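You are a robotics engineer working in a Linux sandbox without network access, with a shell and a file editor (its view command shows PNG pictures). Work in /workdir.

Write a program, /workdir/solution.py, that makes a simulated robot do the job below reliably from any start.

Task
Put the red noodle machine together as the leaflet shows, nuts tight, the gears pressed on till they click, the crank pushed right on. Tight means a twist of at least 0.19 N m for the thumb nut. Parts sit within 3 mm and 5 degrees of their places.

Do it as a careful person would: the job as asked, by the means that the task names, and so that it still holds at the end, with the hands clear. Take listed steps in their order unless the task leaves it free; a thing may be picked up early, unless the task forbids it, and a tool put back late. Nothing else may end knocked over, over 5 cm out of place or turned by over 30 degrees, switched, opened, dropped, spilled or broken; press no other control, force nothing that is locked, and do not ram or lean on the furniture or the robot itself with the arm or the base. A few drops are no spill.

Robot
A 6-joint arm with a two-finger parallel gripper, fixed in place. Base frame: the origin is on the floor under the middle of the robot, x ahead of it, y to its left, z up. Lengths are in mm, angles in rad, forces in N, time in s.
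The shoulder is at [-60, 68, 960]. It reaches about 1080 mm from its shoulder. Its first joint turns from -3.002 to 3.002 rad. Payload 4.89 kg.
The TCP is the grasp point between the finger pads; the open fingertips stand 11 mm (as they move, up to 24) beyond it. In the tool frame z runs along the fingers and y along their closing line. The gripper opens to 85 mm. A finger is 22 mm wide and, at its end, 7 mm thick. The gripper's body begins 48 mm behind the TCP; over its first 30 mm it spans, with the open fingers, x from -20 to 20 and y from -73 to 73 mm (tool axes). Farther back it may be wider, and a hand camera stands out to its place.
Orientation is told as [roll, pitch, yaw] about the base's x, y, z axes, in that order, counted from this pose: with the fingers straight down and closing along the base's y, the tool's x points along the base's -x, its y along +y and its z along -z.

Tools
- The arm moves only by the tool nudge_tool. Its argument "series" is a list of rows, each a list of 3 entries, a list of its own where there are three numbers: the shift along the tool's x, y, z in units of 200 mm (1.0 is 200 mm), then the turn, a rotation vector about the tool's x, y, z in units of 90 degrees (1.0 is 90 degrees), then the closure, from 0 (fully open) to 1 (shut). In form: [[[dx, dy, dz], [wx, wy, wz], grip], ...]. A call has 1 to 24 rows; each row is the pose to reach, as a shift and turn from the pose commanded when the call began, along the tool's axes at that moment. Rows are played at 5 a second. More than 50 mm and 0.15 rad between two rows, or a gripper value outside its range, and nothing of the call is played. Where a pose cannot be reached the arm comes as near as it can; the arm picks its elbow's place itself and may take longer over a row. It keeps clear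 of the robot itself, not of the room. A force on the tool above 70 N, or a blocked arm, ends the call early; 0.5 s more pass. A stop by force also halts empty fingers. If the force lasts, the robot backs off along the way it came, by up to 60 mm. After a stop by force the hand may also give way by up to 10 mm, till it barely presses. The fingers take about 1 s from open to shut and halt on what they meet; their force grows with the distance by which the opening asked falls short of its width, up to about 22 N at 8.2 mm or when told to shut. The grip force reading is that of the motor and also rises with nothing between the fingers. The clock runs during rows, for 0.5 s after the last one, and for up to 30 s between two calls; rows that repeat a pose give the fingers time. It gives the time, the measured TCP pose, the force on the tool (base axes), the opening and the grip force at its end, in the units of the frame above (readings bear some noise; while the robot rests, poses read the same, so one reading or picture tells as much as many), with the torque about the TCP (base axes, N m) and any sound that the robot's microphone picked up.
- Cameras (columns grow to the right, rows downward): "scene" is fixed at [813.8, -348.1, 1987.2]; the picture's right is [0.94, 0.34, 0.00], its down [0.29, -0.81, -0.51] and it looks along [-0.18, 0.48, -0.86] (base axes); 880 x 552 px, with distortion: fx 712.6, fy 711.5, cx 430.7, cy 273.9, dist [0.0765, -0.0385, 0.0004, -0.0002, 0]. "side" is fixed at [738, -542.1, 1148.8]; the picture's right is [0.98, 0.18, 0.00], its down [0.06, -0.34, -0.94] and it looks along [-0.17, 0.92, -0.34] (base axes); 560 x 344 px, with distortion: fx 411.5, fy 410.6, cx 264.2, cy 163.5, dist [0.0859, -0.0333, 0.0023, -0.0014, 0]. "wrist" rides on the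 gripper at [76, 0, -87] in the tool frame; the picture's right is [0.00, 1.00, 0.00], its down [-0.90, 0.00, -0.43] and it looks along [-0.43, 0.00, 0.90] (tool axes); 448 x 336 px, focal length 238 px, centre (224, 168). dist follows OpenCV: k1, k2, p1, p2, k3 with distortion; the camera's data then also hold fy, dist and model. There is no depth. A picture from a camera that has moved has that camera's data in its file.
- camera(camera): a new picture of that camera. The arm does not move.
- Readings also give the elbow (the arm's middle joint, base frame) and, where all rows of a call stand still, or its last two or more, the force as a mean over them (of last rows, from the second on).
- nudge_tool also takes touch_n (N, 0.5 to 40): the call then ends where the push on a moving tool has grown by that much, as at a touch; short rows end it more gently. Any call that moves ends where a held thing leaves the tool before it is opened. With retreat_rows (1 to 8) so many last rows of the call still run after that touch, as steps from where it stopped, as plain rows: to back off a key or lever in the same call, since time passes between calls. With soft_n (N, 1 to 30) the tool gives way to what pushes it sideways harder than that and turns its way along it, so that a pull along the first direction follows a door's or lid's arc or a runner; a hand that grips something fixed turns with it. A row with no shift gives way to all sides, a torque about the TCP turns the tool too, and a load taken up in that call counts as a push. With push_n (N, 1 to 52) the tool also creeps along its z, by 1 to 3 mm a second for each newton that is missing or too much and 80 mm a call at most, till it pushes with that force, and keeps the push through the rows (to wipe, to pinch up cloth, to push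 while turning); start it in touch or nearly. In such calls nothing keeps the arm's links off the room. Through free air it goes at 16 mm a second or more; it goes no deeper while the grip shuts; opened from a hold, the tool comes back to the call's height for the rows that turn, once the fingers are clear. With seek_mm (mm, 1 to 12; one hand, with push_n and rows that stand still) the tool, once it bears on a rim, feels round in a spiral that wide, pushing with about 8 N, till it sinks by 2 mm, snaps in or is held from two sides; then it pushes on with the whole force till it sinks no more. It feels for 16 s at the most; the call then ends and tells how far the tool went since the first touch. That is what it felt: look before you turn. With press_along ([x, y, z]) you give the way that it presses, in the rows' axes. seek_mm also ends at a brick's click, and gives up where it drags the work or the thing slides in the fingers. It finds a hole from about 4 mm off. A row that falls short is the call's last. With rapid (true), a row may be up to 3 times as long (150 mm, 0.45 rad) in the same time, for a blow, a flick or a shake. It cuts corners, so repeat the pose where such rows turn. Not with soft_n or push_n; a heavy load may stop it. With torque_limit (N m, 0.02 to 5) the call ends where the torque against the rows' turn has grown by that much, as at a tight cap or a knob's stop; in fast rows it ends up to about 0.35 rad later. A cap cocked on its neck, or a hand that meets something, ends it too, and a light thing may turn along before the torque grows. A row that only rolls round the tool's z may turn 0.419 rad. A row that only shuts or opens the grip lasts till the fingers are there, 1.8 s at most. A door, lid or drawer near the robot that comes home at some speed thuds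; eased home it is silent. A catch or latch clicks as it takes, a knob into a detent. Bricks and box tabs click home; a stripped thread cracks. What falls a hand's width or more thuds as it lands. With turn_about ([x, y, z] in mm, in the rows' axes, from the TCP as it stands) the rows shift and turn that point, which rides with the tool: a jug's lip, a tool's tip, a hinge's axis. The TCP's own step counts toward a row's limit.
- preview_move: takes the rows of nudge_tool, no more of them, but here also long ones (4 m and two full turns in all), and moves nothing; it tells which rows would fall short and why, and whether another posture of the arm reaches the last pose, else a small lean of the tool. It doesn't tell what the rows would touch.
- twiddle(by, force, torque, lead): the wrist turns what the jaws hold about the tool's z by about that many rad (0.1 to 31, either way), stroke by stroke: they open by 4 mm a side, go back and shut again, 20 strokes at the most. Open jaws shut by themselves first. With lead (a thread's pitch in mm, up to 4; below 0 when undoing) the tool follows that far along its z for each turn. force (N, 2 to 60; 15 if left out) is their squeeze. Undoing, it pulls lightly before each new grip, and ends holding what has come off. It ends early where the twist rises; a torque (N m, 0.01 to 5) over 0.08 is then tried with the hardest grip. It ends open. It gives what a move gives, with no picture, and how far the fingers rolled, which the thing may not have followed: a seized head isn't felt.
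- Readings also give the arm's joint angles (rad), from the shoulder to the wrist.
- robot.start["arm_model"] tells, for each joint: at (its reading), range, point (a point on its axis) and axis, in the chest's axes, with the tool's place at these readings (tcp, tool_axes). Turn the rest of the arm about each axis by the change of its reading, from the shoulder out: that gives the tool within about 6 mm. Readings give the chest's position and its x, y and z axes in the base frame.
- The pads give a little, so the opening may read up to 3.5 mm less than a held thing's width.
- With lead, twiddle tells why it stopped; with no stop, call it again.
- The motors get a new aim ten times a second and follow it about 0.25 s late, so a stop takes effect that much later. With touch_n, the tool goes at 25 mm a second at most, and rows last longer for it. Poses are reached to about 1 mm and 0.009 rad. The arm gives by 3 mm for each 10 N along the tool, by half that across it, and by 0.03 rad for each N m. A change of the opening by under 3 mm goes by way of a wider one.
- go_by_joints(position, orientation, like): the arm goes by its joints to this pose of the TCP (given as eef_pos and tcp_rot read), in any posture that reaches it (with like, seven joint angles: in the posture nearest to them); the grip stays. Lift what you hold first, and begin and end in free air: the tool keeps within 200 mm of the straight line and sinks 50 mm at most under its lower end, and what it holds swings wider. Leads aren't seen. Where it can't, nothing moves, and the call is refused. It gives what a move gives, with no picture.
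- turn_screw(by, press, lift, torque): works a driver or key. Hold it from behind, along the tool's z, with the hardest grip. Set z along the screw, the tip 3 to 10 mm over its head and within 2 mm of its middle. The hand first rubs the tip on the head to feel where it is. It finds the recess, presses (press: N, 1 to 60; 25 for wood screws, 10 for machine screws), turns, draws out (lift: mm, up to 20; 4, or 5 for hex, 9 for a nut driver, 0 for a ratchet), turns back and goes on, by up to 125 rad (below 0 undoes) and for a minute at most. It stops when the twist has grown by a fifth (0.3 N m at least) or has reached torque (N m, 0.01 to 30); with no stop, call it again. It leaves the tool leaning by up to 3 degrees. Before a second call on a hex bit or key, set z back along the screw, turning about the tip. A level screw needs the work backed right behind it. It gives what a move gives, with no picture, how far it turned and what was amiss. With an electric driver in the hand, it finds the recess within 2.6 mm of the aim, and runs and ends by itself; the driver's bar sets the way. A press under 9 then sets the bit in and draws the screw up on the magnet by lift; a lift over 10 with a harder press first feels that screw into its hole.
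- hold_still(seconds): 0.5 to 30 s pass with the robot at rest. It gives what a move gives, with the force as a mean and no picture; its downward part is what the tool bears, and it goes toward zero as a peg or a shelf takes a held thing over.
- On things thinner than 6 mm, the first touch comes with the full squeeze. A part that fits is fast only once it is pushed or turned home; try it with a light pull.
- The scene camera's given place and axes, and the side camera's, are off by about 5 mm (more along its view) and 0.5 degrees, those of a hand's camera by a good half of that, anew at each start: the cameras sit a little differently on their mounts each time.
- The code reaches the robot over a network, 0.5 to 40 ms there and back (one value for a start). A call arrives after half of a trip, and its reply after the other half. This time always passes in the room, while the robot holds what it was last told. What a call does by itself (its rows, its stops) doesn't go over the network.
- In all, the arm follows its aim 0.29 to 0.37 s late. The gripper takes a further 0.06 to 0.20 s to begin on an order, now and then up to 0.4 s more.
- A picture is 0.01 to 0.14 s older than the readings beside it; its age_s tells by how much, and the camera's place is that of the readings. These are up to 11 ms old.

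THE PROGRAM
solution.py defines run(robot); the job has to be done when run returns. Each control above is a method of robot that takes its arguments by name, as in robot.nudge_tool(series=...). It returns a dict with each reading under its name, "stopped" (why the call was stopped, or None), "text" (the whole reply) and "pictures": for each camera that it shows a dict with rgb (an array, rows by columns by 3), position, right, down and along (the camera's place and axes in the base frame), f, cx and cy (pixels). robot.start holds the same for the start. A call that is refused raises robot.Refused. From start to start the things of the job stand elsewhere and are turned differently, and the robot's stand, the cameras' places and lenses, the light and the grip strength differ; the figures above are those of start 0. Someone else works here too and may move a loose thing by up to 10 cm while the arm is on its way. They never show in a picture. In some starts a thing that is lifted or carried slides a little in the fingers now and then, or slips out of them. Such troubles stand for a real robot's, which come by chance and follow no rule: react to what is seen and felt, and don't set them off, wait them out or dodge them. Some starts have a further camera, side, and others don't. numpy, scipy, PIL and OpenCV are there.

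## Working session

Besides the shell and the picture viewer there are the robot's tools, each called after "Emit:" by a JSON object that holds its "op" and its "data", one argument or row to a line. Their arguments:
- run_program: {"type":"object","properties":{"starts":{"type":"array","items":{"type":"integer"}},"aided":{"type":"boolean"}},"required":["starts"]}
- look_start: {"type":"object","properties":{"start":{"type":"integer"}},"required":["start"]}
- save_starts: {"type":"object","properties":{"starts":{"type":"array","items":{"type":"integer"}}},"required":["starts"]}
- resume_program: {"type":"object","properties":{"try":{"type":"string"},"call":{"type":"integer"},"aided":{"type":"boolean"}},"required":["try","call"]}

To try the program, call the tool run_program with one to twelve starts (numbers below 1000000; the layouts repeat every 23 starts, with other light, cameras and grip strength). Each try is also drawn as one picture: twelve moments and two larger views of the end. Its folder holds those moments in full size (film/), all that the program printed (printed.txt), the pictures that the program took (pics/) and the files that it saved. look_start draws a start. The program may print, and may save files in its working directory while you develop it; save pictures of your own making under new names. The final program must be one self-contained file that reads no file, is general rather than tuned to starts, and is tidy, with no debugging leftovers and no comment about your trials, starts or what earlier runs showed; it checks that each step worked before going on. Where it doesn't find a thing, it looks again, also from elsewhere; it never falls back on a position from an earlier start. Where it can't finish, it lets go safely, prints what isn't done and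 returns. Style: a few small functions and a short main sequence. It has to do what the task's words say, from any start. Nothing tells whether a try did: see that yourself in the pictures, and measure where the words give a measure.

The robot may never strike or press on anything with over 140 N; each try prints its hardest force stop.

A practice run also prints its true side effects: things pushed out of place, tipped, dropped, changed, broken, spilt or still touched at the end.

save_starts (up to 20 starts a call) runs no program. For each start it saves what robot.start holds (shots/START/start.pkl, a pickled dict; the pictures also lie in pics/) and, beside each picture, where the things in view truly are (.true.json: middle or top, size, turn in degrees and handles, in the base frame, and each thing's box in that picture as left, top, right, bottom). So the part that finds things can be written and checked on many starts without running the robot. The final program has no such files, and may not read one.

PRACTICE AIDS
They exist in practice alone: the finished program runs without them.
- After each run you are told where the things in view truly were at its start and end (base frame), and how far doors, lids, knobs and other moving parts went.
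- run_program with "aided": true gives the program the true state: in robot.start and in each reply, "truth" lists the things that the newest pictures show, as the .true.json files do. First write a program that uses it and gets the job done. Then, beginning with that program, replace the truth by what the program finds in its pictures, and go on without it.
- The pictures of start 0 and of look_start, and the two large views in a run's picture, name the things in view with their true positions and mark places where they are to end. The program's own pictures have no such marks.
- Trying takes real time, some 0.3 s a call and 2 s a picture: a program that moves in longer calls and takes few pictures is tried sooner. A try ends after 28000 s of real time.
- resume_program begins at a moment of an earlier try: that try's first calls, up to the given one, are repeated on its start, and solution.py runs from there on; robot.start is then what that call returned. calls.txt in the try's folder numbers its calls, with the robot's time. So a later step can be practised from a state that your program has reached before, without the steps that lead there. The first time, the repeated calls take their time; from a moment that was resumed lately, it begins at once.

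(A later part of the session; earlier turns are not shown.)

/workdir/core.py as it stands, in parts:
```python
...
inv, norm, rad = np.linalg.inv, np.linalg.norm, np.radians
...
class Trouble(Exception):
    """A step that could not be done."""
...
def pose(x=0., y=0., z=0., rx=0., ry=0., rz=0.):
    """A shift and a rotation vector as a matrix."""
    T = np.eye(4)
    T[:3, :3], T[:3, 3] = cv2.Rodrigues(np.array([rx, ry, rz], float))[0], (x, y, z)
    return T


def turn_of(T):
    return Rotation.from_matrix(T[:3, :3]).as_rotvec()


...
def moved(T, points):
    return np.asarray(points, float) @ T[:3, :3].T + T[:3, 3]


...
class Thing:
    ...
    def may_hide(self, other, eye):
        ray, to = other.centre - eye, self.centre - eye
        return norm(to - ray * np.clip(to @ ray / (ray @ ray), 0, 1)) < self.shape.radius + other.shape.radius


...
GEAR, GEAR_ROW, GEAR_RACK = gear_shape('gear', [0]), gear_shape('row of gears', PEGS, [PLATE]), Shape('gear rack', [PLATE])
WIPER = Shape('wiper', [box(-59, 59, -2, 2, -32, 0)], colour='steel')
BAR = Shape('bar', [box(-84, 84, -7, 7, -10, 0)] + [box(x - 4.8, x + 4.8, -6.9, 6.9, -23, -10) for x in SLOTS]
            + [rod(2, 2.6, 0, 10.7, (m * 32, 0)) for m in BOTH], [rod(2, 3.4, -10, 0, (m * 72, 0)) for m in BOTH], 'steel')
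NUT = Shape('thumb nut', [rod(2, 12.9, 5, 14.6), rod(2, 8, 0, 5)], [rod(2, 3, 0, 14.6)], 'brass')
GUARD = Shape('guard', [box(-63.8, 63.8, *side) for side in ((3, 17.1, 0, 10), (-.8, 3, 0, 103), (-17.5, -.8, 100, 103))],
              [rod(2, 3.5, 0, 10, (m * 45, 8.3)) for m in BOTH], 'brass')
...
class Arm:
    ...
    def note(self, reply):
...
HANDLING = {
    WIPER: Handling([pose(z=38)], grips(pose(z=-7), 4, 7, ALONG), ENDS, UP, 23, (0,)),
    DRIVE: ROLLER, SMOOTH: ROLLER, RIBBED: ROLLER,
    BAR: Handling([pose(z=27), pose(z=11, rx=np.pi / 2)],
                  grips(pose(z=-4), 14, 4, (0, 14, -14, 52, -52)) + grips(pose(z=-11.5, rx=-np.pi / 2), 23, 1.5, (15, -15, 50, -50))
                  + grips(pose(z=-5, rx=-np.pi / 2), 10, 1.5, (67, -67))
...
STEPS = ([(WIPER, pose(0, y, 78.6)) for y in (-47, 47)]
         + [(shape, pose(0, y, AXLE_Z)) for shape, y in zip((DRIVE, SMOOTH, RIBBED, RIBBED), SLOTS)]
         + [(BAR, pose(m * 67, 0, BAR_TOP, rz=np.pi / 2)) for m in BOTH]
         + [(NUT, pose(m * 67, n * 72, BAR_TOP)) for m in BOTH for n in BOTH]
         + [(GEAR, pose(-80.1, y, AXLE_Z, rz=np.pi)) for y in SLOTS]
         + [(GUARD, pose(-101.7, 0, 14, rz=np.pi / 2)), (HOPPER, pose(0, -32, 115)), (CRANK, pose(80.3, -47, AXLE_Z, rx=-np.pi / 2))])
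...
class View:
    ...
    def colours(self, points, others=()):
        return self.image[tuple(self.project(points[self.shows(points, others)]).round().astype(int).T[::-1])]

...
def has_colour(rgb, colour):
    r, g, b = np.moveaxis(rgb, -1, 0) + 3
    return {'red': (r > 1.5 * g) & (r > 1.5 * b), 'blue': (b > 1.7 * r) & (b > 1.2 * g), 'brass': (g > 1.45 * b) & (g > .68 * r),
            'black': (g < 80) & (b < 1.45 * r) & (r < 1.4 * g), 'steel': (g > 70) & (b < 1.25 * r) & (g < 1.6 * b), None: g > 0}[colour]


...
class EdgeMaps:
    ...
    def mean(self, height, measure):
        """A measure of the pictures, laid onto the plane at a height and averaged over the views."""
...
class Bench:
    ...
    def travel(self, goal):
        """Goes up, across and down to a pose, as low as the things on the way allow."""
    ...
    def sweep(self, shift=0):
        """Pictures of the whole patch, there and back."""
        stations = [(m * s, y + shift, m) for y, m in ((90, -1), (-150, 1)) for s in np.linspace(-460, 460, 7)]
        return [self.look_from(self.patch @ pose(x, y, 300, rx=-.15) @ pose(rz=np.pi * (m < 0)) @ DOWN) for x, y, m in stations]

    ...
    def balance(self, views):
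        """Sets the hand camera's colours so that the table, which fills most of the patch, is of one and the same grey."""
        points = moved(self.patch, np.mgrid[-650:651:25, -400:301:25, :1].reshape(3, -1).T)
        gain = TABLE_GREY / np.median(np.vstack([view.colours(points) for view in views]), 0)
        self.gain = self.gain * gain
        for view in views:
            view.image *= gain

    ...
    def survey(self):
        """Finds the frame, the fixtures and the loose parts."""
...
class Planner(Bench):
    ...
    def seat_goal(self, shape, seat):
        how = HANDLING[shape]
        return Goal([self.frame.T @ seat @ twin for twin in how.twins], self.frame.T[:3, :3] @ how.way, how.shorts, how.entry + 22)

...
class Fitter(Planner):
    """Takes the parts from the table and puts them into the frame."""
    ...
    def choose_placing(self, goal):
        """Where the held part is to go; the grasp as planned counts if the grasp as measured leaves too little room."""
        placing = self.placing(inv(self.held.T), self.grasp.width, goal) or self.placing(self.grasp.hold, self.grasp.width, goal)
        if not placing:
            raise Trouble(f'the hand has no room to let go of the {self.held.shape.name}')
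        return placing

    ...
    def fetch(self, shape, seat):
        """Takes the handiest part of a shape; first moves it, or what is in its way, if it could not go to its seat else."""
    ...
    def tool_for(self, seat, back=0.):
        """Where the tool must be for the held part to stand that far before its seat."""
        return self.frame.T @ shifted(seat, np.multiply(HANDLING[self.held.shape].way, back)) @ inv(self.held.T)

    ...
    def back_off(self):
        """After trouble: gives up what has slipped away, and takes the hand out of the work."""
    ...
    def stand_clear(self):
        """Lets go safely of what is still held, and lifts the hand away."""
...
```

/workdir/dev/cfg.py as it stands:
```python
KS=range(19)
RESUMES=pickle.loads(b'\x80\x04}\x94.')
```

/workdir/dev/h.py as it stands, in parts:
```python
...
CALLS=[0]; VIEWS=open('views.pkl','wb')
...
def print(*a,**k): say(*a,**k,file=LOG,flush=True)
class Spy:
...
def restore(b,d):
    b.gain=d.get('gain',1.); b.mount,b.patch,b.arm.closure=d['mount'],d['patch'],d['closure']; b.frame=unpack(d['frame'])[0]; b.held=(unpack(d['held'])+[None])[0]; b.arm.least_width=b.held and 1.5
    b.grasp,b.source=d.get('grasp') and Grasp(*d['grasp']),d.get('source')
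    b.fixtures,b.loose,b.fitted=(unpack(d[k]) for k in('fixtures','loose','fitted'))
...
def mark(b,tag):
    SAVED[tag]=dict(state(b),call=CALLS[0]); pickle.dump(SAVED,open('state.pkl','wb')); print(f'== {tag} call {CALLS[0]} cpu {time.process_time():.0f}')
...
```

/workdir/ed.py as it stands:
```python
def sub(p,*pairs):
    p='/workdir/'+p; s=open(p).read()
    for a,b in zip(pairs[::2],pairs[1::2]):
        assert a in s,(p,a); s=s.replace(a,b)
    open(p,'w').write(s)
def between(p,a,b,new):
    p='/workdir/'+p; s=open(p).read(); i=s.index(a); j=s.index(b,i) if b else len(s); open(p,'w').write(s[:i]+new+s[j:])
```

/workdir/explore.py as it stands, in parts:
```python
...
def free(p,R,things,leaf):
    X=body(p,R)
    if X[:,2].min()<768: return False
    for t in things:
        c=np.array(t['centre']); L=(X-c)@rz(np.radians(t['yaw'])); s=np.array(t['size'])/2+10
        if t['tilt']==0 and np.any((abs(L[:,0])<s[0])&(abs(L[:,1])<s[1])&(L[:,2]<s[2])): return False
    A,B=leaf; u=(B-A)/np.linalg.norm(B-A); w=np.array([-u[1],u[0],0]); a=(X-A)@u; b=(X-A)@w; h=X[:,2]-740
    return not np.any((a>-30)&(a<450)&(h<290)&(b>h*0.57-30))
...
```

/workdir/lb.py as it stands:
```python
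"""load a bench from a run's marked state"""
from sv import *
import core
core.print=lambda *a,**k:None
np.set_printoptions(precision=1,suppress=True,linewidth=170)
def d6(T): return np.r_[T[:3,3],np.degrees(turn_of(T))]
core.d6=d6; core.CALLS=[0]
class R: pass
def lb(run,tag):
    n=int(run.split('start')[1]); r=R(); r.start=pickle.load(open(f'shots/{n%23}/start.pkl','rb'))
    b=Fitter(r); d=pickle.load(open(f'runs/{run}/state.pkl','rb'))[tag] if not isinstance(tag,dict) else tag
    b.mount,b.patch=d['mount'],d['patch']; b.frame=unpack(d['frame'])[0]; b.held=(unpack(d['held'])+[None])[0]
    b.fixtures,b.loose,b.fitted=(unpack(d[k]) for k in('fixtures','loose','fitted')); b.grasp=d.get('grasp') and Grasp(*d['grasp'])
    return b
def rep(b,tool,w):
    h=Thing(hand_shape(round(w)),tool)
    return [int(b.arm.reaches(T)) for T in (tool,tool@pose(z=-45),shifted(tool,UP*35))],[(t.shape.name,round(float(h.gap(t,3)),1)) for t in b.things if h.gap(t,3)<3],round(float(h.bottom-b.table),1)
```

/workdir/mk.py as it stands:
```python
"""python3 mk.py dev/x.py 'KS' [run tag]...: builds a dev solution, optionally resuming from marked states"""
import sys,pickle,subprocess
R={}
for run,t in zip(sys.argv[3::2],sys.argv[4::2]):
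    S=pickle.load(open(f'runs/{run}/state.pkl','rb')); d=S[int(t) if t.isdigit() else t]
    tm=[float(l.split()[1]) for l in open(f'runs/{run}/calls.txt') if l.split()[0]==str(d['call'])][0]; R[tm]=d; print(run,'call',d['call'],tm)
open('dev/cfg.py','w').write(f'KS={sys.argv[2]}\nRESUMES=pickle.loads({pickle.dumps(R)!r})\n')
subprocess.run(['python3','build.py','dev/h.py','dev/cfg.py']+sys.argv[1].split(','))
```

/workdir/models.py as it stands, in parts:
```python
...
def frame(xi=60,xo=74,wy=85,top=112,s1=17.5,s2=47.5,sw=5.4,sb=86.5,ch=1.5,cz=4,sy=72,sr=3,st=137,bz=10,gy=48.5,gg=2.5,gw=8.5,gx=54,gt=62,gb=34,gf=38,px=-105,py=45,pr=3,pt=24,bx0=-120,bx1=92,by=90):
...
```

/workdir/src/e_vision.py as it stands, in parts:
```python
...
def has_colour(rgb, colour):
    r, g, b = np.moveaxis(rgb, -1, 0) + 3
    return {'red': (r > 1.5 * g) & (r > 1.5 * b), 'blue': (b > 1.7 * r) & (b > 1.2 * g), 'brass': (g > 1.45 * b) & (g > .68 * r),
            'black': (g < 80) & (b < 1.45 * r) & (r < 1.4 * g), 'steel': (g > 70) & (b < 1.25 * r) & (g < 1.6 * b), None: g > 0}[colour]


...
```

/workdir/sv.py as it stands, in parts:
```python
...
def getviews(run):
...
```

View /workdir/v/b.png

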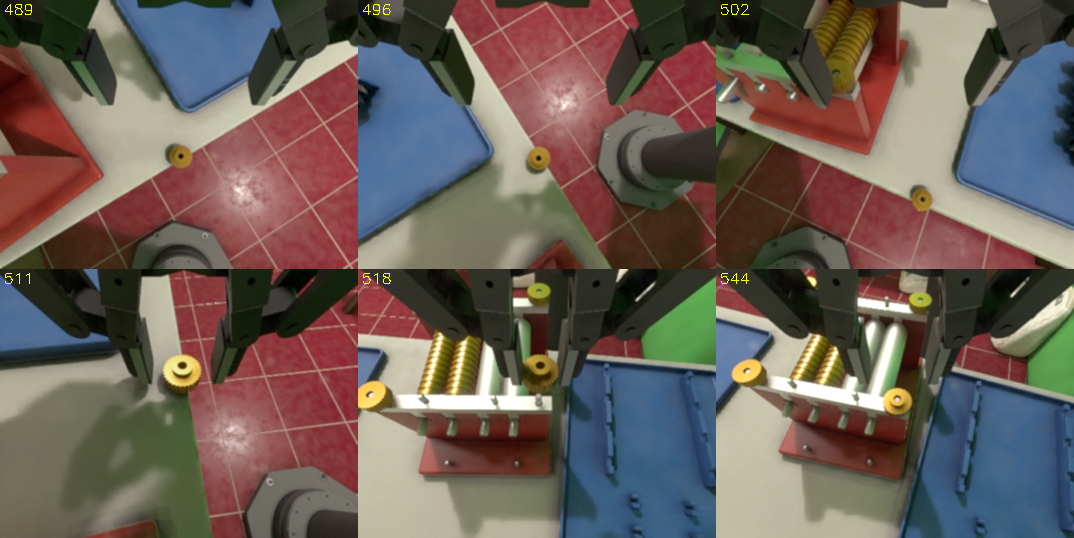

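View /workdir/v/c.png

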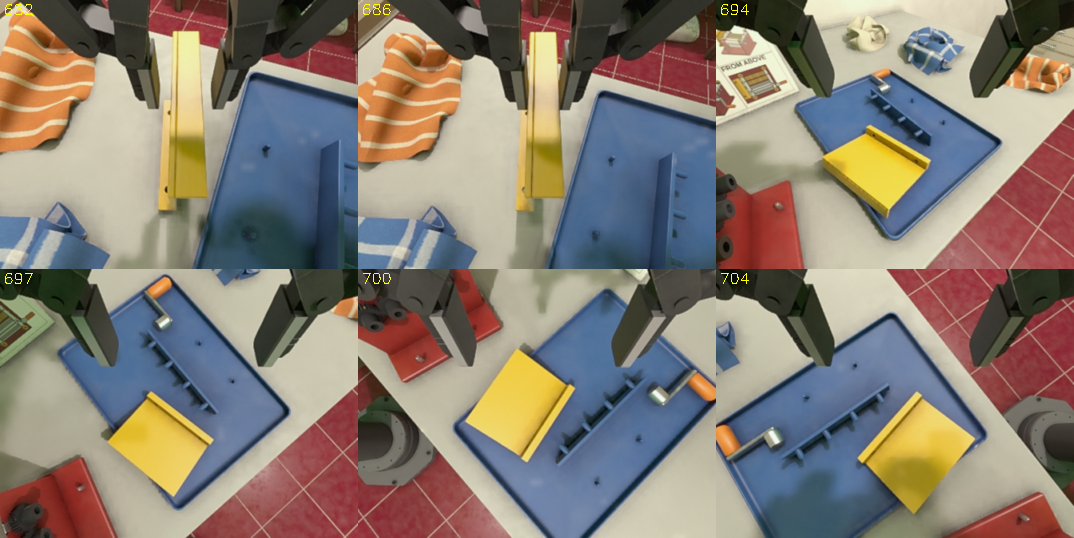

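View /workdir/v/a.png

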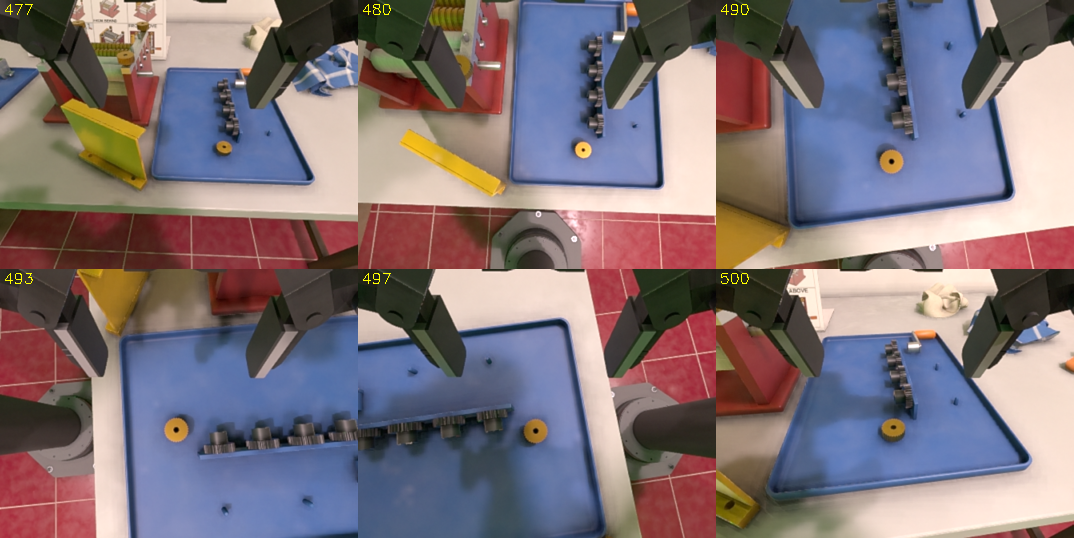

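```bash
cd /workdir
for n in 30 43; do grep -B5 -A3 "met something" runs/022_start$n/log.txt | cut -c1-150; echo; done; for n in 39 43; do grep -B1 -A2 "crank is not" runs/022_start$n/log.txt | cut -c1-150; done; grep -B2 -A1 "FRAME anew" runs/022_start{36,43}/log.txt | cut -c1-150| cut -d/ -f2-;  sed -n '/== 6 call/,/== 8 call/p' runs/022_start63/log.txt | grep -v "held\|inspect\|frame" | cut -c1-150 | head -40
```

```text
  inspect 1 [ 0.2  0.1 -0.1] 0.65
== 9 call 381 cpu 157
   confirm thumb nut [ 0.   0.2 -0.4] z 0.0 0.37 0.69 [0.1 0.4 0. ]
  take thumb nut tilt 0 cost 0.00 (25.8, 39.8)
   #392 nudge_tool {'touch_n': 6} F [ 0.6 -0.3  1.1] w 40.0 |  stopped in row 5: 
the fingers met something at the thumb nut; trying again
   confirm thumb nut [-0.5  0.5 -0.5] z 4.0 0.64 0.69 [-0.2 -0.   0. ]
  take thumb nut tilt 0 cost 0.00 (25.8, 39.8)
   confirm thumb nut [ 0.  0. -0.] z 4.0 0.60 0.54 [ 0.   0.1 -0. ]

  inspect 1 [-0.8 -0.5 -0.2] 0.56
== 8 call 318 cpu 110
   confirm thumb nut [ 0.1 -0.6 -1.2] z 4.0 0.66 0.71 [ 0.3 -0.   0. ]
  take thumb nut tilt 0 cost 0.00 (25.8, 39.8)
   #330 nudge_tool {'touch_n': 6} F [-0.9  0.   1. ] w 39.9 |  stopped in row 4: 
the fingers met something at the thumb nut; trying again
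   confirm thumb nut [ 0.2  0.2 -1.2] z 4.0 0.67 0.68 [-0.1 -0.1  0. ]
  take thumb nut tilt 0 cost 0.00 (25.8, 39.8)
   confirm thumb nut [ 0.3 -0.   1.1] z 5.1 0.67 0.55 [ 0. -0.  0.]

   confirm crank [-0.4 -0.1  0.6] z 19.0 0.33 0.10 [-1.2 -1.7 -0. ]
the crank is not where it was; trying again
  SEARCH crank None [-329.  -37.   14.    0.    0.  177.] 0.51 0.54
   confirm crank [ 0.1 -0.2 -0. ] z 14.0 0.55 0.61 [0.2 0.2 0. ]
   confirm crank [ 1.4 -0.9 -1.2] z 14.0 0.28 0.09 [ 1.1 -1.1  0. ]
the crank is not where it was; trying again
  SEARCH crank None [-346.  -62.   14.   -0.    0.  180.] 0.56 0.52
   confirm crank [ 0.1 -0.2 -0.1] z 14.0 0.56 0.60 [0.1 0.  0. ]
022_start36/log.txt-   #674 held [-0. -0. -0.  0.  0.  0.] -2 [-2.3 -0.   2.8  0.  -0.1 -0. ] 9 w17.9
022_start36/log.txt-      frame [-0.8  1.9  0.8] 0.48
022_start36/log.txt:  FRAME anew [ 0.8 -2.   0.2 -0.  -0.  -0.8] 0.63
022_start36/log.txt-   #693 held [-0. -0. -0.  0.  0. -0.] -9 [-2.5  0.1  2.8 -0.  -0.2  0. ] -5 w17.9
--
022_start43/log.txt-   #637 held [-0.1 -0.  -0.  -0.  -0.   0. ] 9 [-0.4 -0.  -0.1 -0.   0.1 -0. ] 18 w17.8
022_start43/log.txt-      frame [2.2 0.7 0. ] 0.53
022_start43/log.txt:  FRAME anew [-2.  -0.7 -0.4 -0.2  0.  -0. ] 0.49
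022_start43/log.txt-   #654 held [-0.  0. -0.  0. -0. -0.] 12 [-0.5  0.   0.3  0.   0.2 -0. ] 15 w17.8
--
022_start43/log.txt-   #884 held [ 0.  0. -0. -0.  0. -0.] 22 [ 0.4 -0.1  0.1  0.   3.2 -0.1] 25 w4.8
022_start43/log.txt-      frame [-0.   1.2 -0.9] 0.35
022_start43/log.txt:  FRAME anew [ 1.3 -1.4 -0.3  0.  -0.6  0.9] 0.47
022_start43/log.txt-   #902 held [ 0.   0.1 -0.  -0.   0.   0. ] 24 [ 0.3 -0.1  0.1 -0.   3.3 -0. ] 30 w4.8
== 6 call 251 cpu 148
   confirm bar [ 0.1 -0.7  0.1] z 24.8 0.58 0.63 [-0.  0. -0.]
  take bar tilt 0 cost 0.00 (14, 28)
   confirm bar [ 0.1  0.4 -0.7] z 24.1 0.46 0.52 [ 0.1  0.3 -0. ]
== 6h call 269 cpu 150
   #278 nudge_tool {'touch_n': 5} F [-0.4 -0.1 -0.3] w 13.9 |  stopped in row 14: 
  at bar [-0.2  0.4  1.2  0.3  0.3 -0. ] tilt 0 short 0
  pushed [-0.2  0.4  1.2  0.4  0.2 -0. ] [-1.7, 1.8, 7.6] [-0.07, 0.02, -0.05]
== 7 call 283 cpu 151
  MOVE bar [ 795. -406.  747.    4.  123.  127.] [680. 255. 747.  90.   0.   0.]
   confirm bar [-0.6  0.1  0.1] z 7.0 0.58 0.60 [-0.   0.1  0. ]
  take bar tilt 3 cost 1.02 (10, 16.4)
   confirm bar [0.  0.  0.2] z 7.2 0.58 0.65 [-0.1  0.1  0. ]
  MOVE bar [680. 255. 747.  90.   0.   0.] [ 690.  325.  763.   -0.   -0. -180.]
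   confirm bar [1.3 0.2 0. ] z 7.0 0.23 0.04 [ 2. -0. -0.]
the bar is not where it was; trying again
  SEARCH bar None [559. 102.   7.  71. -71. -67.] 0.50 0.59
  MOVE bar [648. 314. 747.  93.   0.   1.] [ 680.  255.  747.    0. -127. -127.]
   confirm bar [-0.1 -0.4  1.7] z 8.5 0.58 0.64 [ 0.1  0.1 -0. ]
  take bar tilt 0 cost 0.16 (23, 37)
   confirm bar [ 0.1 -0.2 -0.7] z 8.0 0.57 0.63 [-0.1 -0.  -0. ]
  MOVE bar [ 680.  255.  747.    0. -127. -127.] [ 680.  315.  763.   -0.   -0. -180.]
   confirm bar [-0.7  0.4 -0. ] z 7.0 0.57 0.55 [ 0.  -0.2 -0. ]
  take bar tilt 8 cost 1.57 (69.2, 83.2)
   confirm bar [ 0.  -0.   0.1] z 7.1 0.55 0.54 [ 0.1 -0.2 -0. ]
   confirm bar [ 0.6 -0.5  3.2] z 26.1 0.50 0.56 [-0.1 -0.1 -0. ]
  take bar tilt 3 cost 0.05 (14, 28)
   confirm bar [ 0.2  0.2 -1.3] z 24.9 0.47 0.47 [-0.1  0.2 -0. ]
== 7h call 588 cpu 232
  at bar [-0.   0.3 -0.   0.  -0.  -0.2] tilt 1 short 0
  pushed [ 0.1  0.4 -0.   0.1 -0.  -0.1] [-0.5, 0.3, 6.0] [0.12, 0.2, 0.03]
== 8 call 603 cpu 233
```

```bash
cd /workdir && export OMP_NUM_THREADS=1 OPENBLAS_NUM_THREADS=1 && cat > t45.py <<'E'
from lb import *
import glob
for r in [x[5:] for g in sys.argv[1:] for x in sorted(glob.glob('runs/'+g))]:
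    V=getviews(r); b=lb(r,0); g=1
    if r[:3]!='022':
        for v in V[:14]: v.T=v.nominal@b.mount
        b.balance(V[:14]); g=b.gain
    C={}
    for k,v in enumerate(V):
        if not v.s or not v.loose: continue
        things=v.loose+[v.frame]+v.fitted+v.held
        for t in v.loose:
            if t.shape.colour and norm(t.centre-v.T[:3,3])<330:
                c=v.colours(moved(t.T,t.shape.inner),[o for o in things if o is not t and o.may_hide(t,v.T[:3,3])])*g
                if len(c)>8: C.setdefault(t.shape,[]).append(np.median(c,0)+3)
    s=r[9:]
    for sh in (NUT,GUARD):
        c=np.array(C.get(sh,[[1,1,1]])); s+=' %s g/r %s g/b %s'%(sh.name[:2],np.percentile(c[:,1]/c[:,0],(15,50)).round(2).tolist(),np.percentile(c[:,1]/c[:,2],(15,50)).round(1).tolist())
    for sh in (GEAR,BAR,WIPER):
        c=np.array(C.get(sh,[[1,1,1]])); s+=' %s %d%%'%(sh.name[:2],100*has_colour(c-3,sh.colour).mean())
    print(s,flush=True)
E
(timeout 570 python3 t45.py "022*" > o1.txt 2>&1 &  timeout 570 python3 t45.py "020_start2*" "020_start3[2358]" > o2.txt 2>&1; wait); cat o1.txt o2.txt
```

```text
25 th g/r [0.78, 0.92] g/b [2.1, 3.4] gu g/r [0.8, 0.8] g/b [3.3, 3.9] ge 82% ba 100% wi 100%
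30 th g/r [0.68, 0.78] g/b [1.5, 3.4] gu g/r [0.68, 0.74] g/b [3.1, 6.0] ge 97% ba 100% wi 100%
34 th g/r [0.74, 0.76] g/b [3.1, 3.7] gu g/r [0.77, 0.89] g/b [2.6, 5.8] ge 92% ba 100% wi 100%
36 th g/r [0.8, 0.92] g/b [1.0, 2.6] gu g/r [0.86, 0.99] g/b [5.5, 7.1] ge 83% ba 100% wi 100%
37 th g/r [0.79, 0.92] g/b [1.7, 4.0] gu g/r [0.81, 0.89] g/b [3.0, 3.6] ge 97% ba 100% wi 100%
39 th g/r [0.77, 0.81] g/b [1.5, 2.9] gu g/r [0.9, 0.97] g/b [4.8, 6.0] ge 87% ba 100% wi 100%
41 th g/r [0.76, 0.85] g/b [2.1, 4.0] gu g/r [0.8, 0.82] g/b [2.2, 2.7] ge 83% ba 100% wi 88%
42 th g/r [0.78, 0.82] g/b [2.1, 3.2] gu g/r [0.77, 0.79] g/b [3.2, 3.7] ge 87% ba 100% wi 100%
43 th g/r [0.78, 0.83] g/b [2.1, 3.2] gu g/r [0.8, 0.83] g/b [3.0, 4.6] ge 93% ba 91% wi 100%
44 th g/r [0.73, 0.87] g/b [1.0, 2.6] gu g/r [0.84, 0.91] g/b [4.9, 6.1] ge 97% ba 100% wi 100%
45 th g/r [0.75, 0.81] g/b [1.1, 3.4] gu g/r [1.0, 1.0] g/b [1.0, 1.0] ge 80% ba 83% wi 100%
63 th g/r [0.77, 0.78] g/b [2.0, 3.5] gu g/r [0.83, 0.91] g/b [4.4, 6.3] ge 88% ba 100% wi 100%
24 th g/r [0.73, 0.76] g/b [2.5, 3.3] gu g/r [0.77, 0.8] g/b [2.2, 2.5] ge 83% ba 100% wi 100%
26 th g/r [0.79, 0.81] g/b [1.8, 3.4] gu g/r [0.82, 0.84] g/b [4.0, 4.6] ge 80% ba 100% wi 100%
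27 th g/r [0.76, 0.79] g/b [1.8, 3.2] gu g/r [0.83, 0.92] g/b [4.3, 6.0] ge 88% ba 100% wi 100%
28 th g/r [0.74, 0.81] g/b [2.1, 3.3] gu g/r [0.77, 0.92] g/b [4.9, 6.8] ge 83% ba 100% wi 100%
29 th g/r [0.77, 0.88] g/b [2.0, 3.1] gu g/r [0.81, 0.81] g/b [2.3, 2.5] ge 89% ba 100% wi 100%
32 th g/r [0.7, 0.75] g/b [1.5, 2.7] gu g/r [0.83, 0.85] g/b [3.9, 7.0] ge 77% ba 83% wi 100%
33 th g/r [0.76, 0.81] g/b [2.4, 3.3] gu g/r [0.83, 0.94] g/b [4.7, 6.6] ge 94% ba 100% wi 100%
35 th g/r [0.7, 0.8] g/b [1.1, 2.6] gu g/r [0.71, 0.71] g/b [3.7, 4.4] ge 95% ba 100% wi 100%
38 th g/r [0.76, 0.93] g/b [1.2, 2.9] gu g/r [0.79, 0.92] g/b [4.1, 6.1] ge 91% ba 100% wi 100%
```

```bash
cd /workdir && python3 - <<'E'
from ed import *
sub('src/e_vision.py',"(g > 1.45 * b) & (g > .68 * r)","(g > 1.4 * b) & (g > .6 * r)")
E
cat > dev/drop.py <<'E'
import random
def drop(b,shape,seat,rng):
    """practice only: lets a part go at a random row of its first carry"""
    b.fetch(shape,seat); arm=b.arm; play=arm.play; twin,_=b.choose_placing(b.seat_goal(shape,seat))
    def cut(path,**o):
        del arm.play
        ok=[k for k,T in enumerate(path) if norm((T[:3,3]-b.frame.centre)[:2])>130] or [0]
        k=min(rng.choice(ok[:12]),20); steps=[inv(arm.T)@T for T in path[:k+3]]; c=1-(b.grasp.width+14)/85
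        rows=[[(S[:3,3]/200).tolist(),(turn_of(S)/(np.pi/2)).tolist(),arm.closure if i<k else max(c,0)] for i,S in enumerate(steps)]
        arm.least_width=None; arm.closure=max(c,0); arm.note(b.robot.nudge_tool(series=rows))
        print('  DROP',shape.name,k,len(path),(inv(b.patch)@arm.T)[:3,3].round())
        raise Trouble('the part slipped out of the fingers')
    arm.play=cut
    try: b.travel(b.tool_for(inv(b.frame.T)@twin,HANDLING[shape].entry+22))
    except Trouble: b.back_off()
E
cat > dev/x2.py <<'E'
def off(b,seat): return 0
def run(robot):
    R=RESUMES[min(RESUMES,key=lambda t:abs(t-robot.start.get('time_s',0)))] if RESUMES else None
    b=Fitter(Spy(robot,R)); rng=random.Random(int(abs(robot.start['eef_pos'][0])*10))
    if R: restore(b,R); CALLS[0]=R['call']
    else: b.survey(); mark(b,0)
    for k in KS:
        try: drop(b,*STEPS[k],rng)
        except Trouble as t: print('TROUBLE',k,t); b.back_off()
    mark(b,'d'); b.sweep(); mark(b,'e'); b.stand_clear()
E
python3 mk.py dev/drop.py,dev/x2.py "[17,16,8,9,12,13,18,1]"
```

```text
(no output)
```

Emit:
{"op": "run_program", "data": {
  "starts": [37,44,36,39,34,28]
}}

```text
start 37: the program ran to its end; ended at 405 s after 263 calls; force stops 0; side effects: none; picture: runs/023_start37/film.png
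truly, at the start (base frame, mm): machine frame middle [689.0, -105.0, 808.0], turned 107.0 degrees; roller wiper middle [739.0, 206.0, 762.0], turned -88.0 degrees; roller wiper middle [773.0, 208.0, 762.0], turned -88.0 degrees; drive roller middle [650.0, 198.0, 764.0], turned 2.0 degrees; smooth roller middle [555.0, 205.0, 764.0], turned 2.0 degrees; ribbed roller middle [696.0, 211.0, 764.0], turned 2.0 degrees; ribbed roller middle [602.0, 207.0, 764.0], turned 2.0 degrees; bearing bar middle [652.0, -497.0, 762.0], turned 93.0 degrees; bearing bar middle [730.0, -368.0, 762.0], turned -90.0 degrees; hopper middle [828.0, 210.0, 764.0], turned -88.0 degrees; gear guard middle [675.0, -625.0, 791.0], turned 65.0 degrees; crank middle [831.0, -500.0, 754.0], turned 0.0 degrees; gear middle [642.0, -430.0, 765.0], turned -168.0 degrees; gear middle [687.0, -429.0, 765.0], turned -170.0 degrees; gear middle [732.0, -429.0, 765.0], turned -172.0 degrees; gear middle [777.0, -429.0, 765.0], turned -173.0 degrees
truly, at the end (base frame, mm): machine frame middle [689.0, -105.0, 808.0], turned 107.0 degrees; roller wiper middle [739.0, 206.0, 762.0], turned -88.0 degrees; roller wiper middle [773.0, 208.0, 762.0], turned -88.0 degrees; drive roller middle [650.0, 198.0, 764.0], turned 2.0 degrees; smooth roller middle [555.0, 205.0, 764.0], turned 2.0 degrees; ribbed roller middle [696.0, 211.0, 764.0], turned 2.0 degrees; ribbed roller middle [602.0, 207.0, 764.0], turned 2.0 degrees; bearing bar middle [652.0, -497.0, 762.0], turned 93.0 degrees; bearing bar middle [730.0, -368.0, 762.0], turned -90.0 degrees; hopper middle [821.0, 192.0, 764.0], turned -77.0 degrees; gear guard middle [712.0, -536.0, 762.0], turned 87.0 degrees; crank middle [813.0, -470.0,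 768.0], turned 19.0 degrees; gear middle [642.0, -429.0, 765.0], turned -170.0 degrees; gear middle [687.0, -429.0, 765.0], turned -172.0 degrees; gear middle [730.0, -394.0, 754.0], turned -100.0 degrees; gear middle [754.0, -346.0, 754.0], turned -134.0 degrees

start 44: the program ran to its end; ended at 436 s after 272 calls; force stops 0; side effects: none; picture: runs/023_start44/film.png
truly, at the start (base frame, mm): machine frame middle [659.0, -431.0, 808.0], turned 158.0 degrees; roller wiper middle [916.0, -207.0, 762.0], turned -140.0 degrees; roller wiper middle [938.0, -234.0, 762.0], turned -140.0 degrees; drive roller middle [855.0, -142.0, 764.0], turned -50.0 degrees; smooth roller middle [804.0, -62.0, 764.0], turned -50.0 degrees; ribbed roller middle [894.0, -171.0, 764.0], turned -50.0 degrees; ribbed roller middle [834.0, -98.0, 764.0], turned -50.0 degrees; bearing bar middle [556.0, -599.0, 762.0], turned -127.0 degrees; bearing bar middle [503.0, -600.0, 762.0], turned -135.0 degrees; hopper middle [973.0, -276.0, 764.0], turned -140.0 degrees; gear guard middle [372.0, -672.0, 795.0], turned -135.0 degrees; crank middle [482.0, -764.0, 754.0], turned -45.0 degrees; gear middle [398.0, -581.0, 765.0], turned 173.0 degrees; gear middle [430.0, -613.0, 765.0], turned 173.0 degrees; gear middle [461.0, -645.0, 765.0], turned 174.0 degrees; gear middle [493.0, -676.0, 765.0], turned 174.0 degrees
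truly, at the end (base frame, mm): machine frame middle [659.0, -431.0, 808.0], turned 158.0 degrees; roller wiper middle [916.0, -207.0, 762.0], turned -140.0 degrees; roller wiper middle [800.0, -332.0, 782.0], turned -160.0 degrees; drive roller middle [855.0, -142.0, 764.0], turned -50.0 degrees; smooth roller middle [804.0, -62.0, 764.0], turned -50.0 degrees; ribbed roller middle [894.0, -171.0, 764.0], turned -50.0 degrees; ribbed roller middle [834.0, -98.0, 764.0], turned -50.0 degrees; bearing bar middle [557.0, -599.0, 762.0], turned -127.0 degrees; bearing bar middle [504.0, -599.0, 762.0], turned -135.0 degrees; hopper middle [770.0, -329.0, 760.0], turned 140.0 degrees; gear guard middle [336.0, -702.0, 755.0], turned -135.0 degrees; crank middle [489.0, -626.0, 766.0], turned -60.0 degrees; gear middle [398.0, -581.0, 765.0], turned 158.0 degrees; gear middle [430.0, -613.0, 765.0], turned 158.0 degrees; gear middle [531.0, -603.0, 771.0], turned -144.0 degrees; gear middle [706.0, -617.0, 752.0], turned -105.0 degrees

start 36: the program ran to its end; ended at 439 s after 271 calls; force stops 0; side effects: none; picture: runs/023_start36/film.png
truly, at the start (base frame, mm): machine frame middle [746.0, -112.0, 808.0], turned -44.0 degrees; roller wiper middle [797.0, 184.0, 762.0], turned -88.0 degrees; roller wiper middle [831.0, 186.0, 762.0], turned -88.0 degrees; drive roller middle [708.0, 176.0, 764.0], turned 2.0 degrees; smooth roller middle [613.0, 183.0, 764.0], turned 2.0 degrees; ribbed roller middle [754.0, 189.0, 764.0], turned 2.0 degrees; ribbed roller middle [660.0, 185.0, 764.0], turned 2.0 degrees; bearing bar middle [788.0, -317.0, 762.0], turned -81.0 degrees; bearing bar middle [780.0, -368.0, 762.0], turned -90.0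 degrees; hopper middle [886.0, 188.0, 764.0], turned -88.0 degrees; gear guard middle [738.0, -512.0, 795.0], turned -90.0 degrees; crank middle [881.0, -500.0, 754.0], turned 0.0 degrees; gear middle [692.0, -429.0, 765.0], turned -142.0 degrees; gear middle [737.0, -429.0, 765.0], turned -142.0 degrees; gear middle [782.0, -429.0, 765.0], turned -142.0 degrees; gear middle [827.0, -429.0, 765.0], turned -142.0 degrees
truly, at the end (base frame, mm): machine frame middle [746.0, -112.0, 808.0], turned -44.0 degrees; roller wiper middle [782.0, 19.0, 750.0], turned -50.0 degrees; roller wiper middle [830.0, 188.0, 762.0], turned -88.0 degrees; drive roller middle [708.0, 176.0, 764.0], turned 2.0 degrees; smooth roller middle [613.0, 183.0, 764.0], turned 2.0 degrees; ribbed roller middle [754.0, 189.0, 764.0], turned 2.0 degrees; ribbed roller middle [660.0, 185.0, 764.0], turned 2.0 degrees; bearing bar middle [784.0, -319.0, 762.0], turned -84.0 degrees; bearing bar middle [781.0, -368.0, 762.0], turned -90.0 degrees; hopper middle [839.0, 102.0, 769.0], turned -139.0 degrees; gear guard middle [680.0, -471.0, 775.0], turned 19.0 degrees; crank middle [830.0, -285.0, 765.0], turned 6.0 degrees; gear middle [693.0, -429.0, 765.0], turned -6.0 degrees; gear middle [738.0, -429.0, 765.0], turned -173.0 degrees; gear middle [769.0, -390.0, 756.0], turned -172.0 degrees; gear middle [134.0, 113.0, 56.0], turned -133.0 degrees

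start 39: the program ran to its end; ended at 424 s after 269 calls; force stops 0; side effects: none; picture: runs/023_start39/film.png
truly, at the start (base frame, mm): machine frame middle [684.0, 308.0, 808.0], turned -59.0 degrees; roller wiper middle [522.0, 552.0, 762.0], turned -46.0 degrees; roller wiper middle [546.0, 576.0, 762.0], turned -46.0 degrees; drive roller middle [461.0, 486.0, 764.0], turned 44.0 degrees; smooth roller middle [386.0, 429.0, 764.0], turned 44.0 degrees; ribbed roller middle [487.0, 527.0, 764.0], turned 44.0 degrees; ribbed roller middle [420.0, 462.0, 764.0], turned 44.0 degrees; bearing bar middle [897.0, 235.0, 762.0], turned -37.0 degrees; bearing bar middle [728.0, 120.0, 758.0], turned -43.0 degrees; hopper middle [585.0, 614.0, 764.0], turned -46.0 degrees; gear guard middle [955.0, 18.0, 795.0], turned -45.0 degrees; crank middle [1047.0, 128.0, 754.0], turned 45.0 degrees; gear middle [864.0, 44.0, 765.0], turned -24.0 degrees; gear middle [895.0, 76.0, 765.0], turned -27.0 degrees; gear middle [927.0, 108.0, 765.0], turned -31.0 degrees; gear middle [959.0, 140.0, 765.0], turned -32.0 degrees
truly, at the end (base frame, mm): machine frame middle [684.0, 308.0, 808.0], turned -59.0 degrees; roller wiper middle [521.0, 553.0, 762.0], turned -46.0 degrees; roller wiper middle [545.0, 576.0, 762.0], turned -46.0 degrees; drive roller middle [461.0, 486.0, 764.0], turned 44.0 degrees; smooth roller middle [386.0, 429.0, 764.0], turned 44.0 degrees; ribbed roller middle [487.0, 527.0, 764.0], turned 44.0 degrees; ribbed roller middle [420.0, 462.0, 764.0], turned 44.0 degrees; bearing bar middle [897.0, 235.0, 762.0], turned -37.0 degrees; bearing bar middle [728.0, 120.0, 758.0], turned -43.0 degrees; hopper middle [606.0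, 522.0, 769.0], turned -102.0 degrees; gear guard middle [978.0, -24.0, 755.0], turned -45.0 degrees; crank middle [876.0, 135.0, 754.0], turned 40.0 degrees; gear middle [864.0, 44.0, 765.0], turned -66.0 degrees; gear middle [896.0, 76.0, 765.0], turned -136.0 degrees; gear middle [906.0, 93.0, 754.0], turned -40.0 degrees; gear middle [978.0, 199.0, 754.0], turned -53.0 degrees

start 34: the program ran to its end; ended at 375 s after 246 calls; force stops 0; side effects: none; picture: runs/023_start34/film.png
truly, at the start (base frame, mm): machine frame middle [355.0, -630.0, 808.0], turned -29.0 degrees; roller wiper middle [582.0, -401.0, 762.0], turned -139.0 degrees; roller wiper middle [604.0, -427.0, 762.0], turned -139.0 degrees; drive roller middle [519.0, -337.0, 764.0], turned -49.0 degrees; smooth roller middle [466.0, -258.0, 764.0], turned -49.0 degrees; ribbed roller middle [559.0, -365.0, 764.0], turned -49.0 degrees; ribbed roller middle [497.0, -294.0, 764.0], turned -49.0 degrees; bearing bar middle [216.0, -745.0, 762.0], turned -135.0 degrees; bearing bar middle [286.0, -875.0, 761.0], turned -127.0 degrees; hopper middle [640.0, -468.0, 764.0], turned -139.0 degrees; gear guard middle [142.0, -748.0, 795.0], turned -142.0 degrees; crank middle [163.0, -941.0, 754.0], turned -45.0 degrees; gear middle [79.0, -757.0, 765.0], turned -47.0 degrees; gear middle [111.0, -789.0, 765.0], turned -48.0 degrees; gear middle [143.0, -821.0, 765.0], turned -49.0 degrees; gear middle [175.0, -853.0, 765.0], turned -50.0 degrees
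truly, at the end (base frame, mm): machine frame middle [355.0, -630.0, 808.0], turned -29.0 degrees; roller wiper middle [582.0, -402.0, 762.0], turned -139.0 degrees; roller wiper middle [604.0, -427.0, 762.0], turned -139.0 degrees; drive roller middle [519.0, -337.0, 764.0], turned -49.0 degrees; smooth roller middle [466.0, -258.0, 764.0], turned -49.0 degrees; ribbed roller middle [559.0, -365.0, 764.0], turned -49.0 degrees; ribbed roller middle [497.0, -294.0, 764.0], turned -49.0 degrees; bearing bar middle [216.0, -745.0, 762.0], turned -135.0 degrees; bearing bar middle [286.0, -875.0, 761.0], turned -127.0 degrees; hopper middle [531.0, -572.0, 774.0], turned -175.0 degrees; gear guard middle [129.0, -759.0, 765.0], turned -135.0 degrees; crank middle [154.0, -928.0, 754.0], turned -46.0 degrees; gear middle [79.0, -758.0, 765.0], turned -48.0 degrees; gear middle [111.0, -790.0, 765.0], turned -48.0 degrees; gear middle [143.0, -821.0, 765.0], turned 139.0 degrees; gear middle [175.0, -853.0, 765.0], turned -51.0 degrees

start 28: the program ran to its end; ended at 425 s after 270 calls; force stops 0; side effects: none; picture: runs/023_start28/film.png
truly, at the start (base frame, mm): machine frame middle [627.0, -243.0, 808.0], turned 167.0 degrees; roller wiper middle [697.0, 70.0, 762.0], turned -89.0 degrees; roller wiper middle [731.0, 71.0, 762.0], turned -89.0 degrees; drive roller middle [608.0, 63.0, 764.0], turned 1.0 degrees; smooth roller middle [514.0, 72.0, 764.0], turned 1.0 degrees; ribbed roller middle [655.0, 75.0, 764.0], turned 1.0 degrees; ribbed roller middle [561.0, 73.0, 764.0], turned 1.0 degrees; bearing bar middle [680.0, -424.0, 762.0], turned -90.0 degrees; bearing bar middle [680.0, -468.0, 762.0], turned -90.0 degrees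; hopper middle [786.0, 72.0, 764.0], turned -89.0 degrees; gear guard middle [638.0, -613.0, 795.0], turned -90.0 degrees; crank middle [781.0, -600.0, 754.0], turned 0.0 degrees; gear middle [592.0, -529.0, 765.0], turned -142.0 degrees; gear middle [637.0, -529.0, 765.0], turned -142.0 degrees; gear middle [682.0, -529.0, 765.0], turned -142.0 degrees; gear middle [727.0, -529.0, 765.0], turned -141.0 degrees
truly, at the end (base frame, mm): machine frame middle [627.0, -243.0, 808.0], turned 167.0 degrees; roller wiper middle [674.0, 5.0, 760.0], turned -104.0 degrees; roller wiper middle [732.0, 69.0, 762.0], turned -89.0 degrees; drive roller middle [608.0, 63.0, 764.0], turned 1.0 degrees; smooth roller middle [514.0, 72.0, 764.0], turned 1.0 degrees; ribbed roller middle [655.0, 75.0, 764.0], turned 1.0 degrees; ribbed roller middle [561.0, 73.0, 764.0], turned 1.0 degrees; bearing bar middle [680.0, -424.0, 762.0], turned -90.0 degrees; bearing bar middle [680.0, -468.0, 762.0], turned -90.0 degrees; hopper middle [798.0, -32.0, 774.0], turned -119.0 degrees; gear guard middle [640.0, -668.0, 761.0], turned -90.0 degrees; crank middle [709.0, -532.0, 760.0], turned -108.0 degrees; gear middle [592.0, -529.0, 765.0], turned -159.0 degrees; gear middle [637.0, -529.0, 765.0], turned -159.0 degrees; gear middle [622.0, -378.0, 750.0], turned -57.0 degrees; gear middle [742.0, -516.0, 756.0], turned 141.0 degrees
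```

```bash
cd /workdir; export OMP_NUM_THREADS=1 OPENBLAS_NUM_THREADS=1 && cat > t46.py <<'E'
"""top view mosaic of the last sweep of runs"""
from lb import *
import glob
ims=[]
for r in [x[5:] for g in sys.argv[1:] for x in sorted(glob.glob('runs/'+g))]:
    V=getviews(r)[-14:]; b=lb(r,'e'); k=1.0; W,H=int(1040*k),int(400*k); C=b.patch@pose(-520,-190,12); tot=0; cnt=1e-9
    for v in V:
        P=(inv(v.T)@C)[:3]; P=np.c_[P[:,:2]/k,P[:,3]]
        im,fr=(cv2.warpPerspective(a,v.K@P,(W,H),flags=cv2.INTER_LINEAR|cv2.WARP_INVERSE_MAP) for a in (v.image,v.free.astype('f4')))
        y,x=np.mgrid[:H,:W]/k; e=moved(inv(C),v.T[:3,3]); w=(fr>.99)*np.exp(-((x-e[0])**2+(y-e[1])**2)/4000.)+1e-30*fr
        tot=tot+im*w[...,None]; cnt=cnt*(cnt is not 1e-9)+w
    ims.append(np.clip(tot/np.maximum(cnt,1e-35)[...,None]*1.3,0,255).astype('u1')[::-1])
im=np.vstack(ims); cv2.imwrite('v/a.png',im[...,::-1])
E
python3 t46.py 023_start28 023_start34 023_start36 2>/dev/null; cp v/a.png v/b.png; python3 t46.py 023_start37 023_start39 023_start44 2>/dev/null
```

```text
(no output)
```

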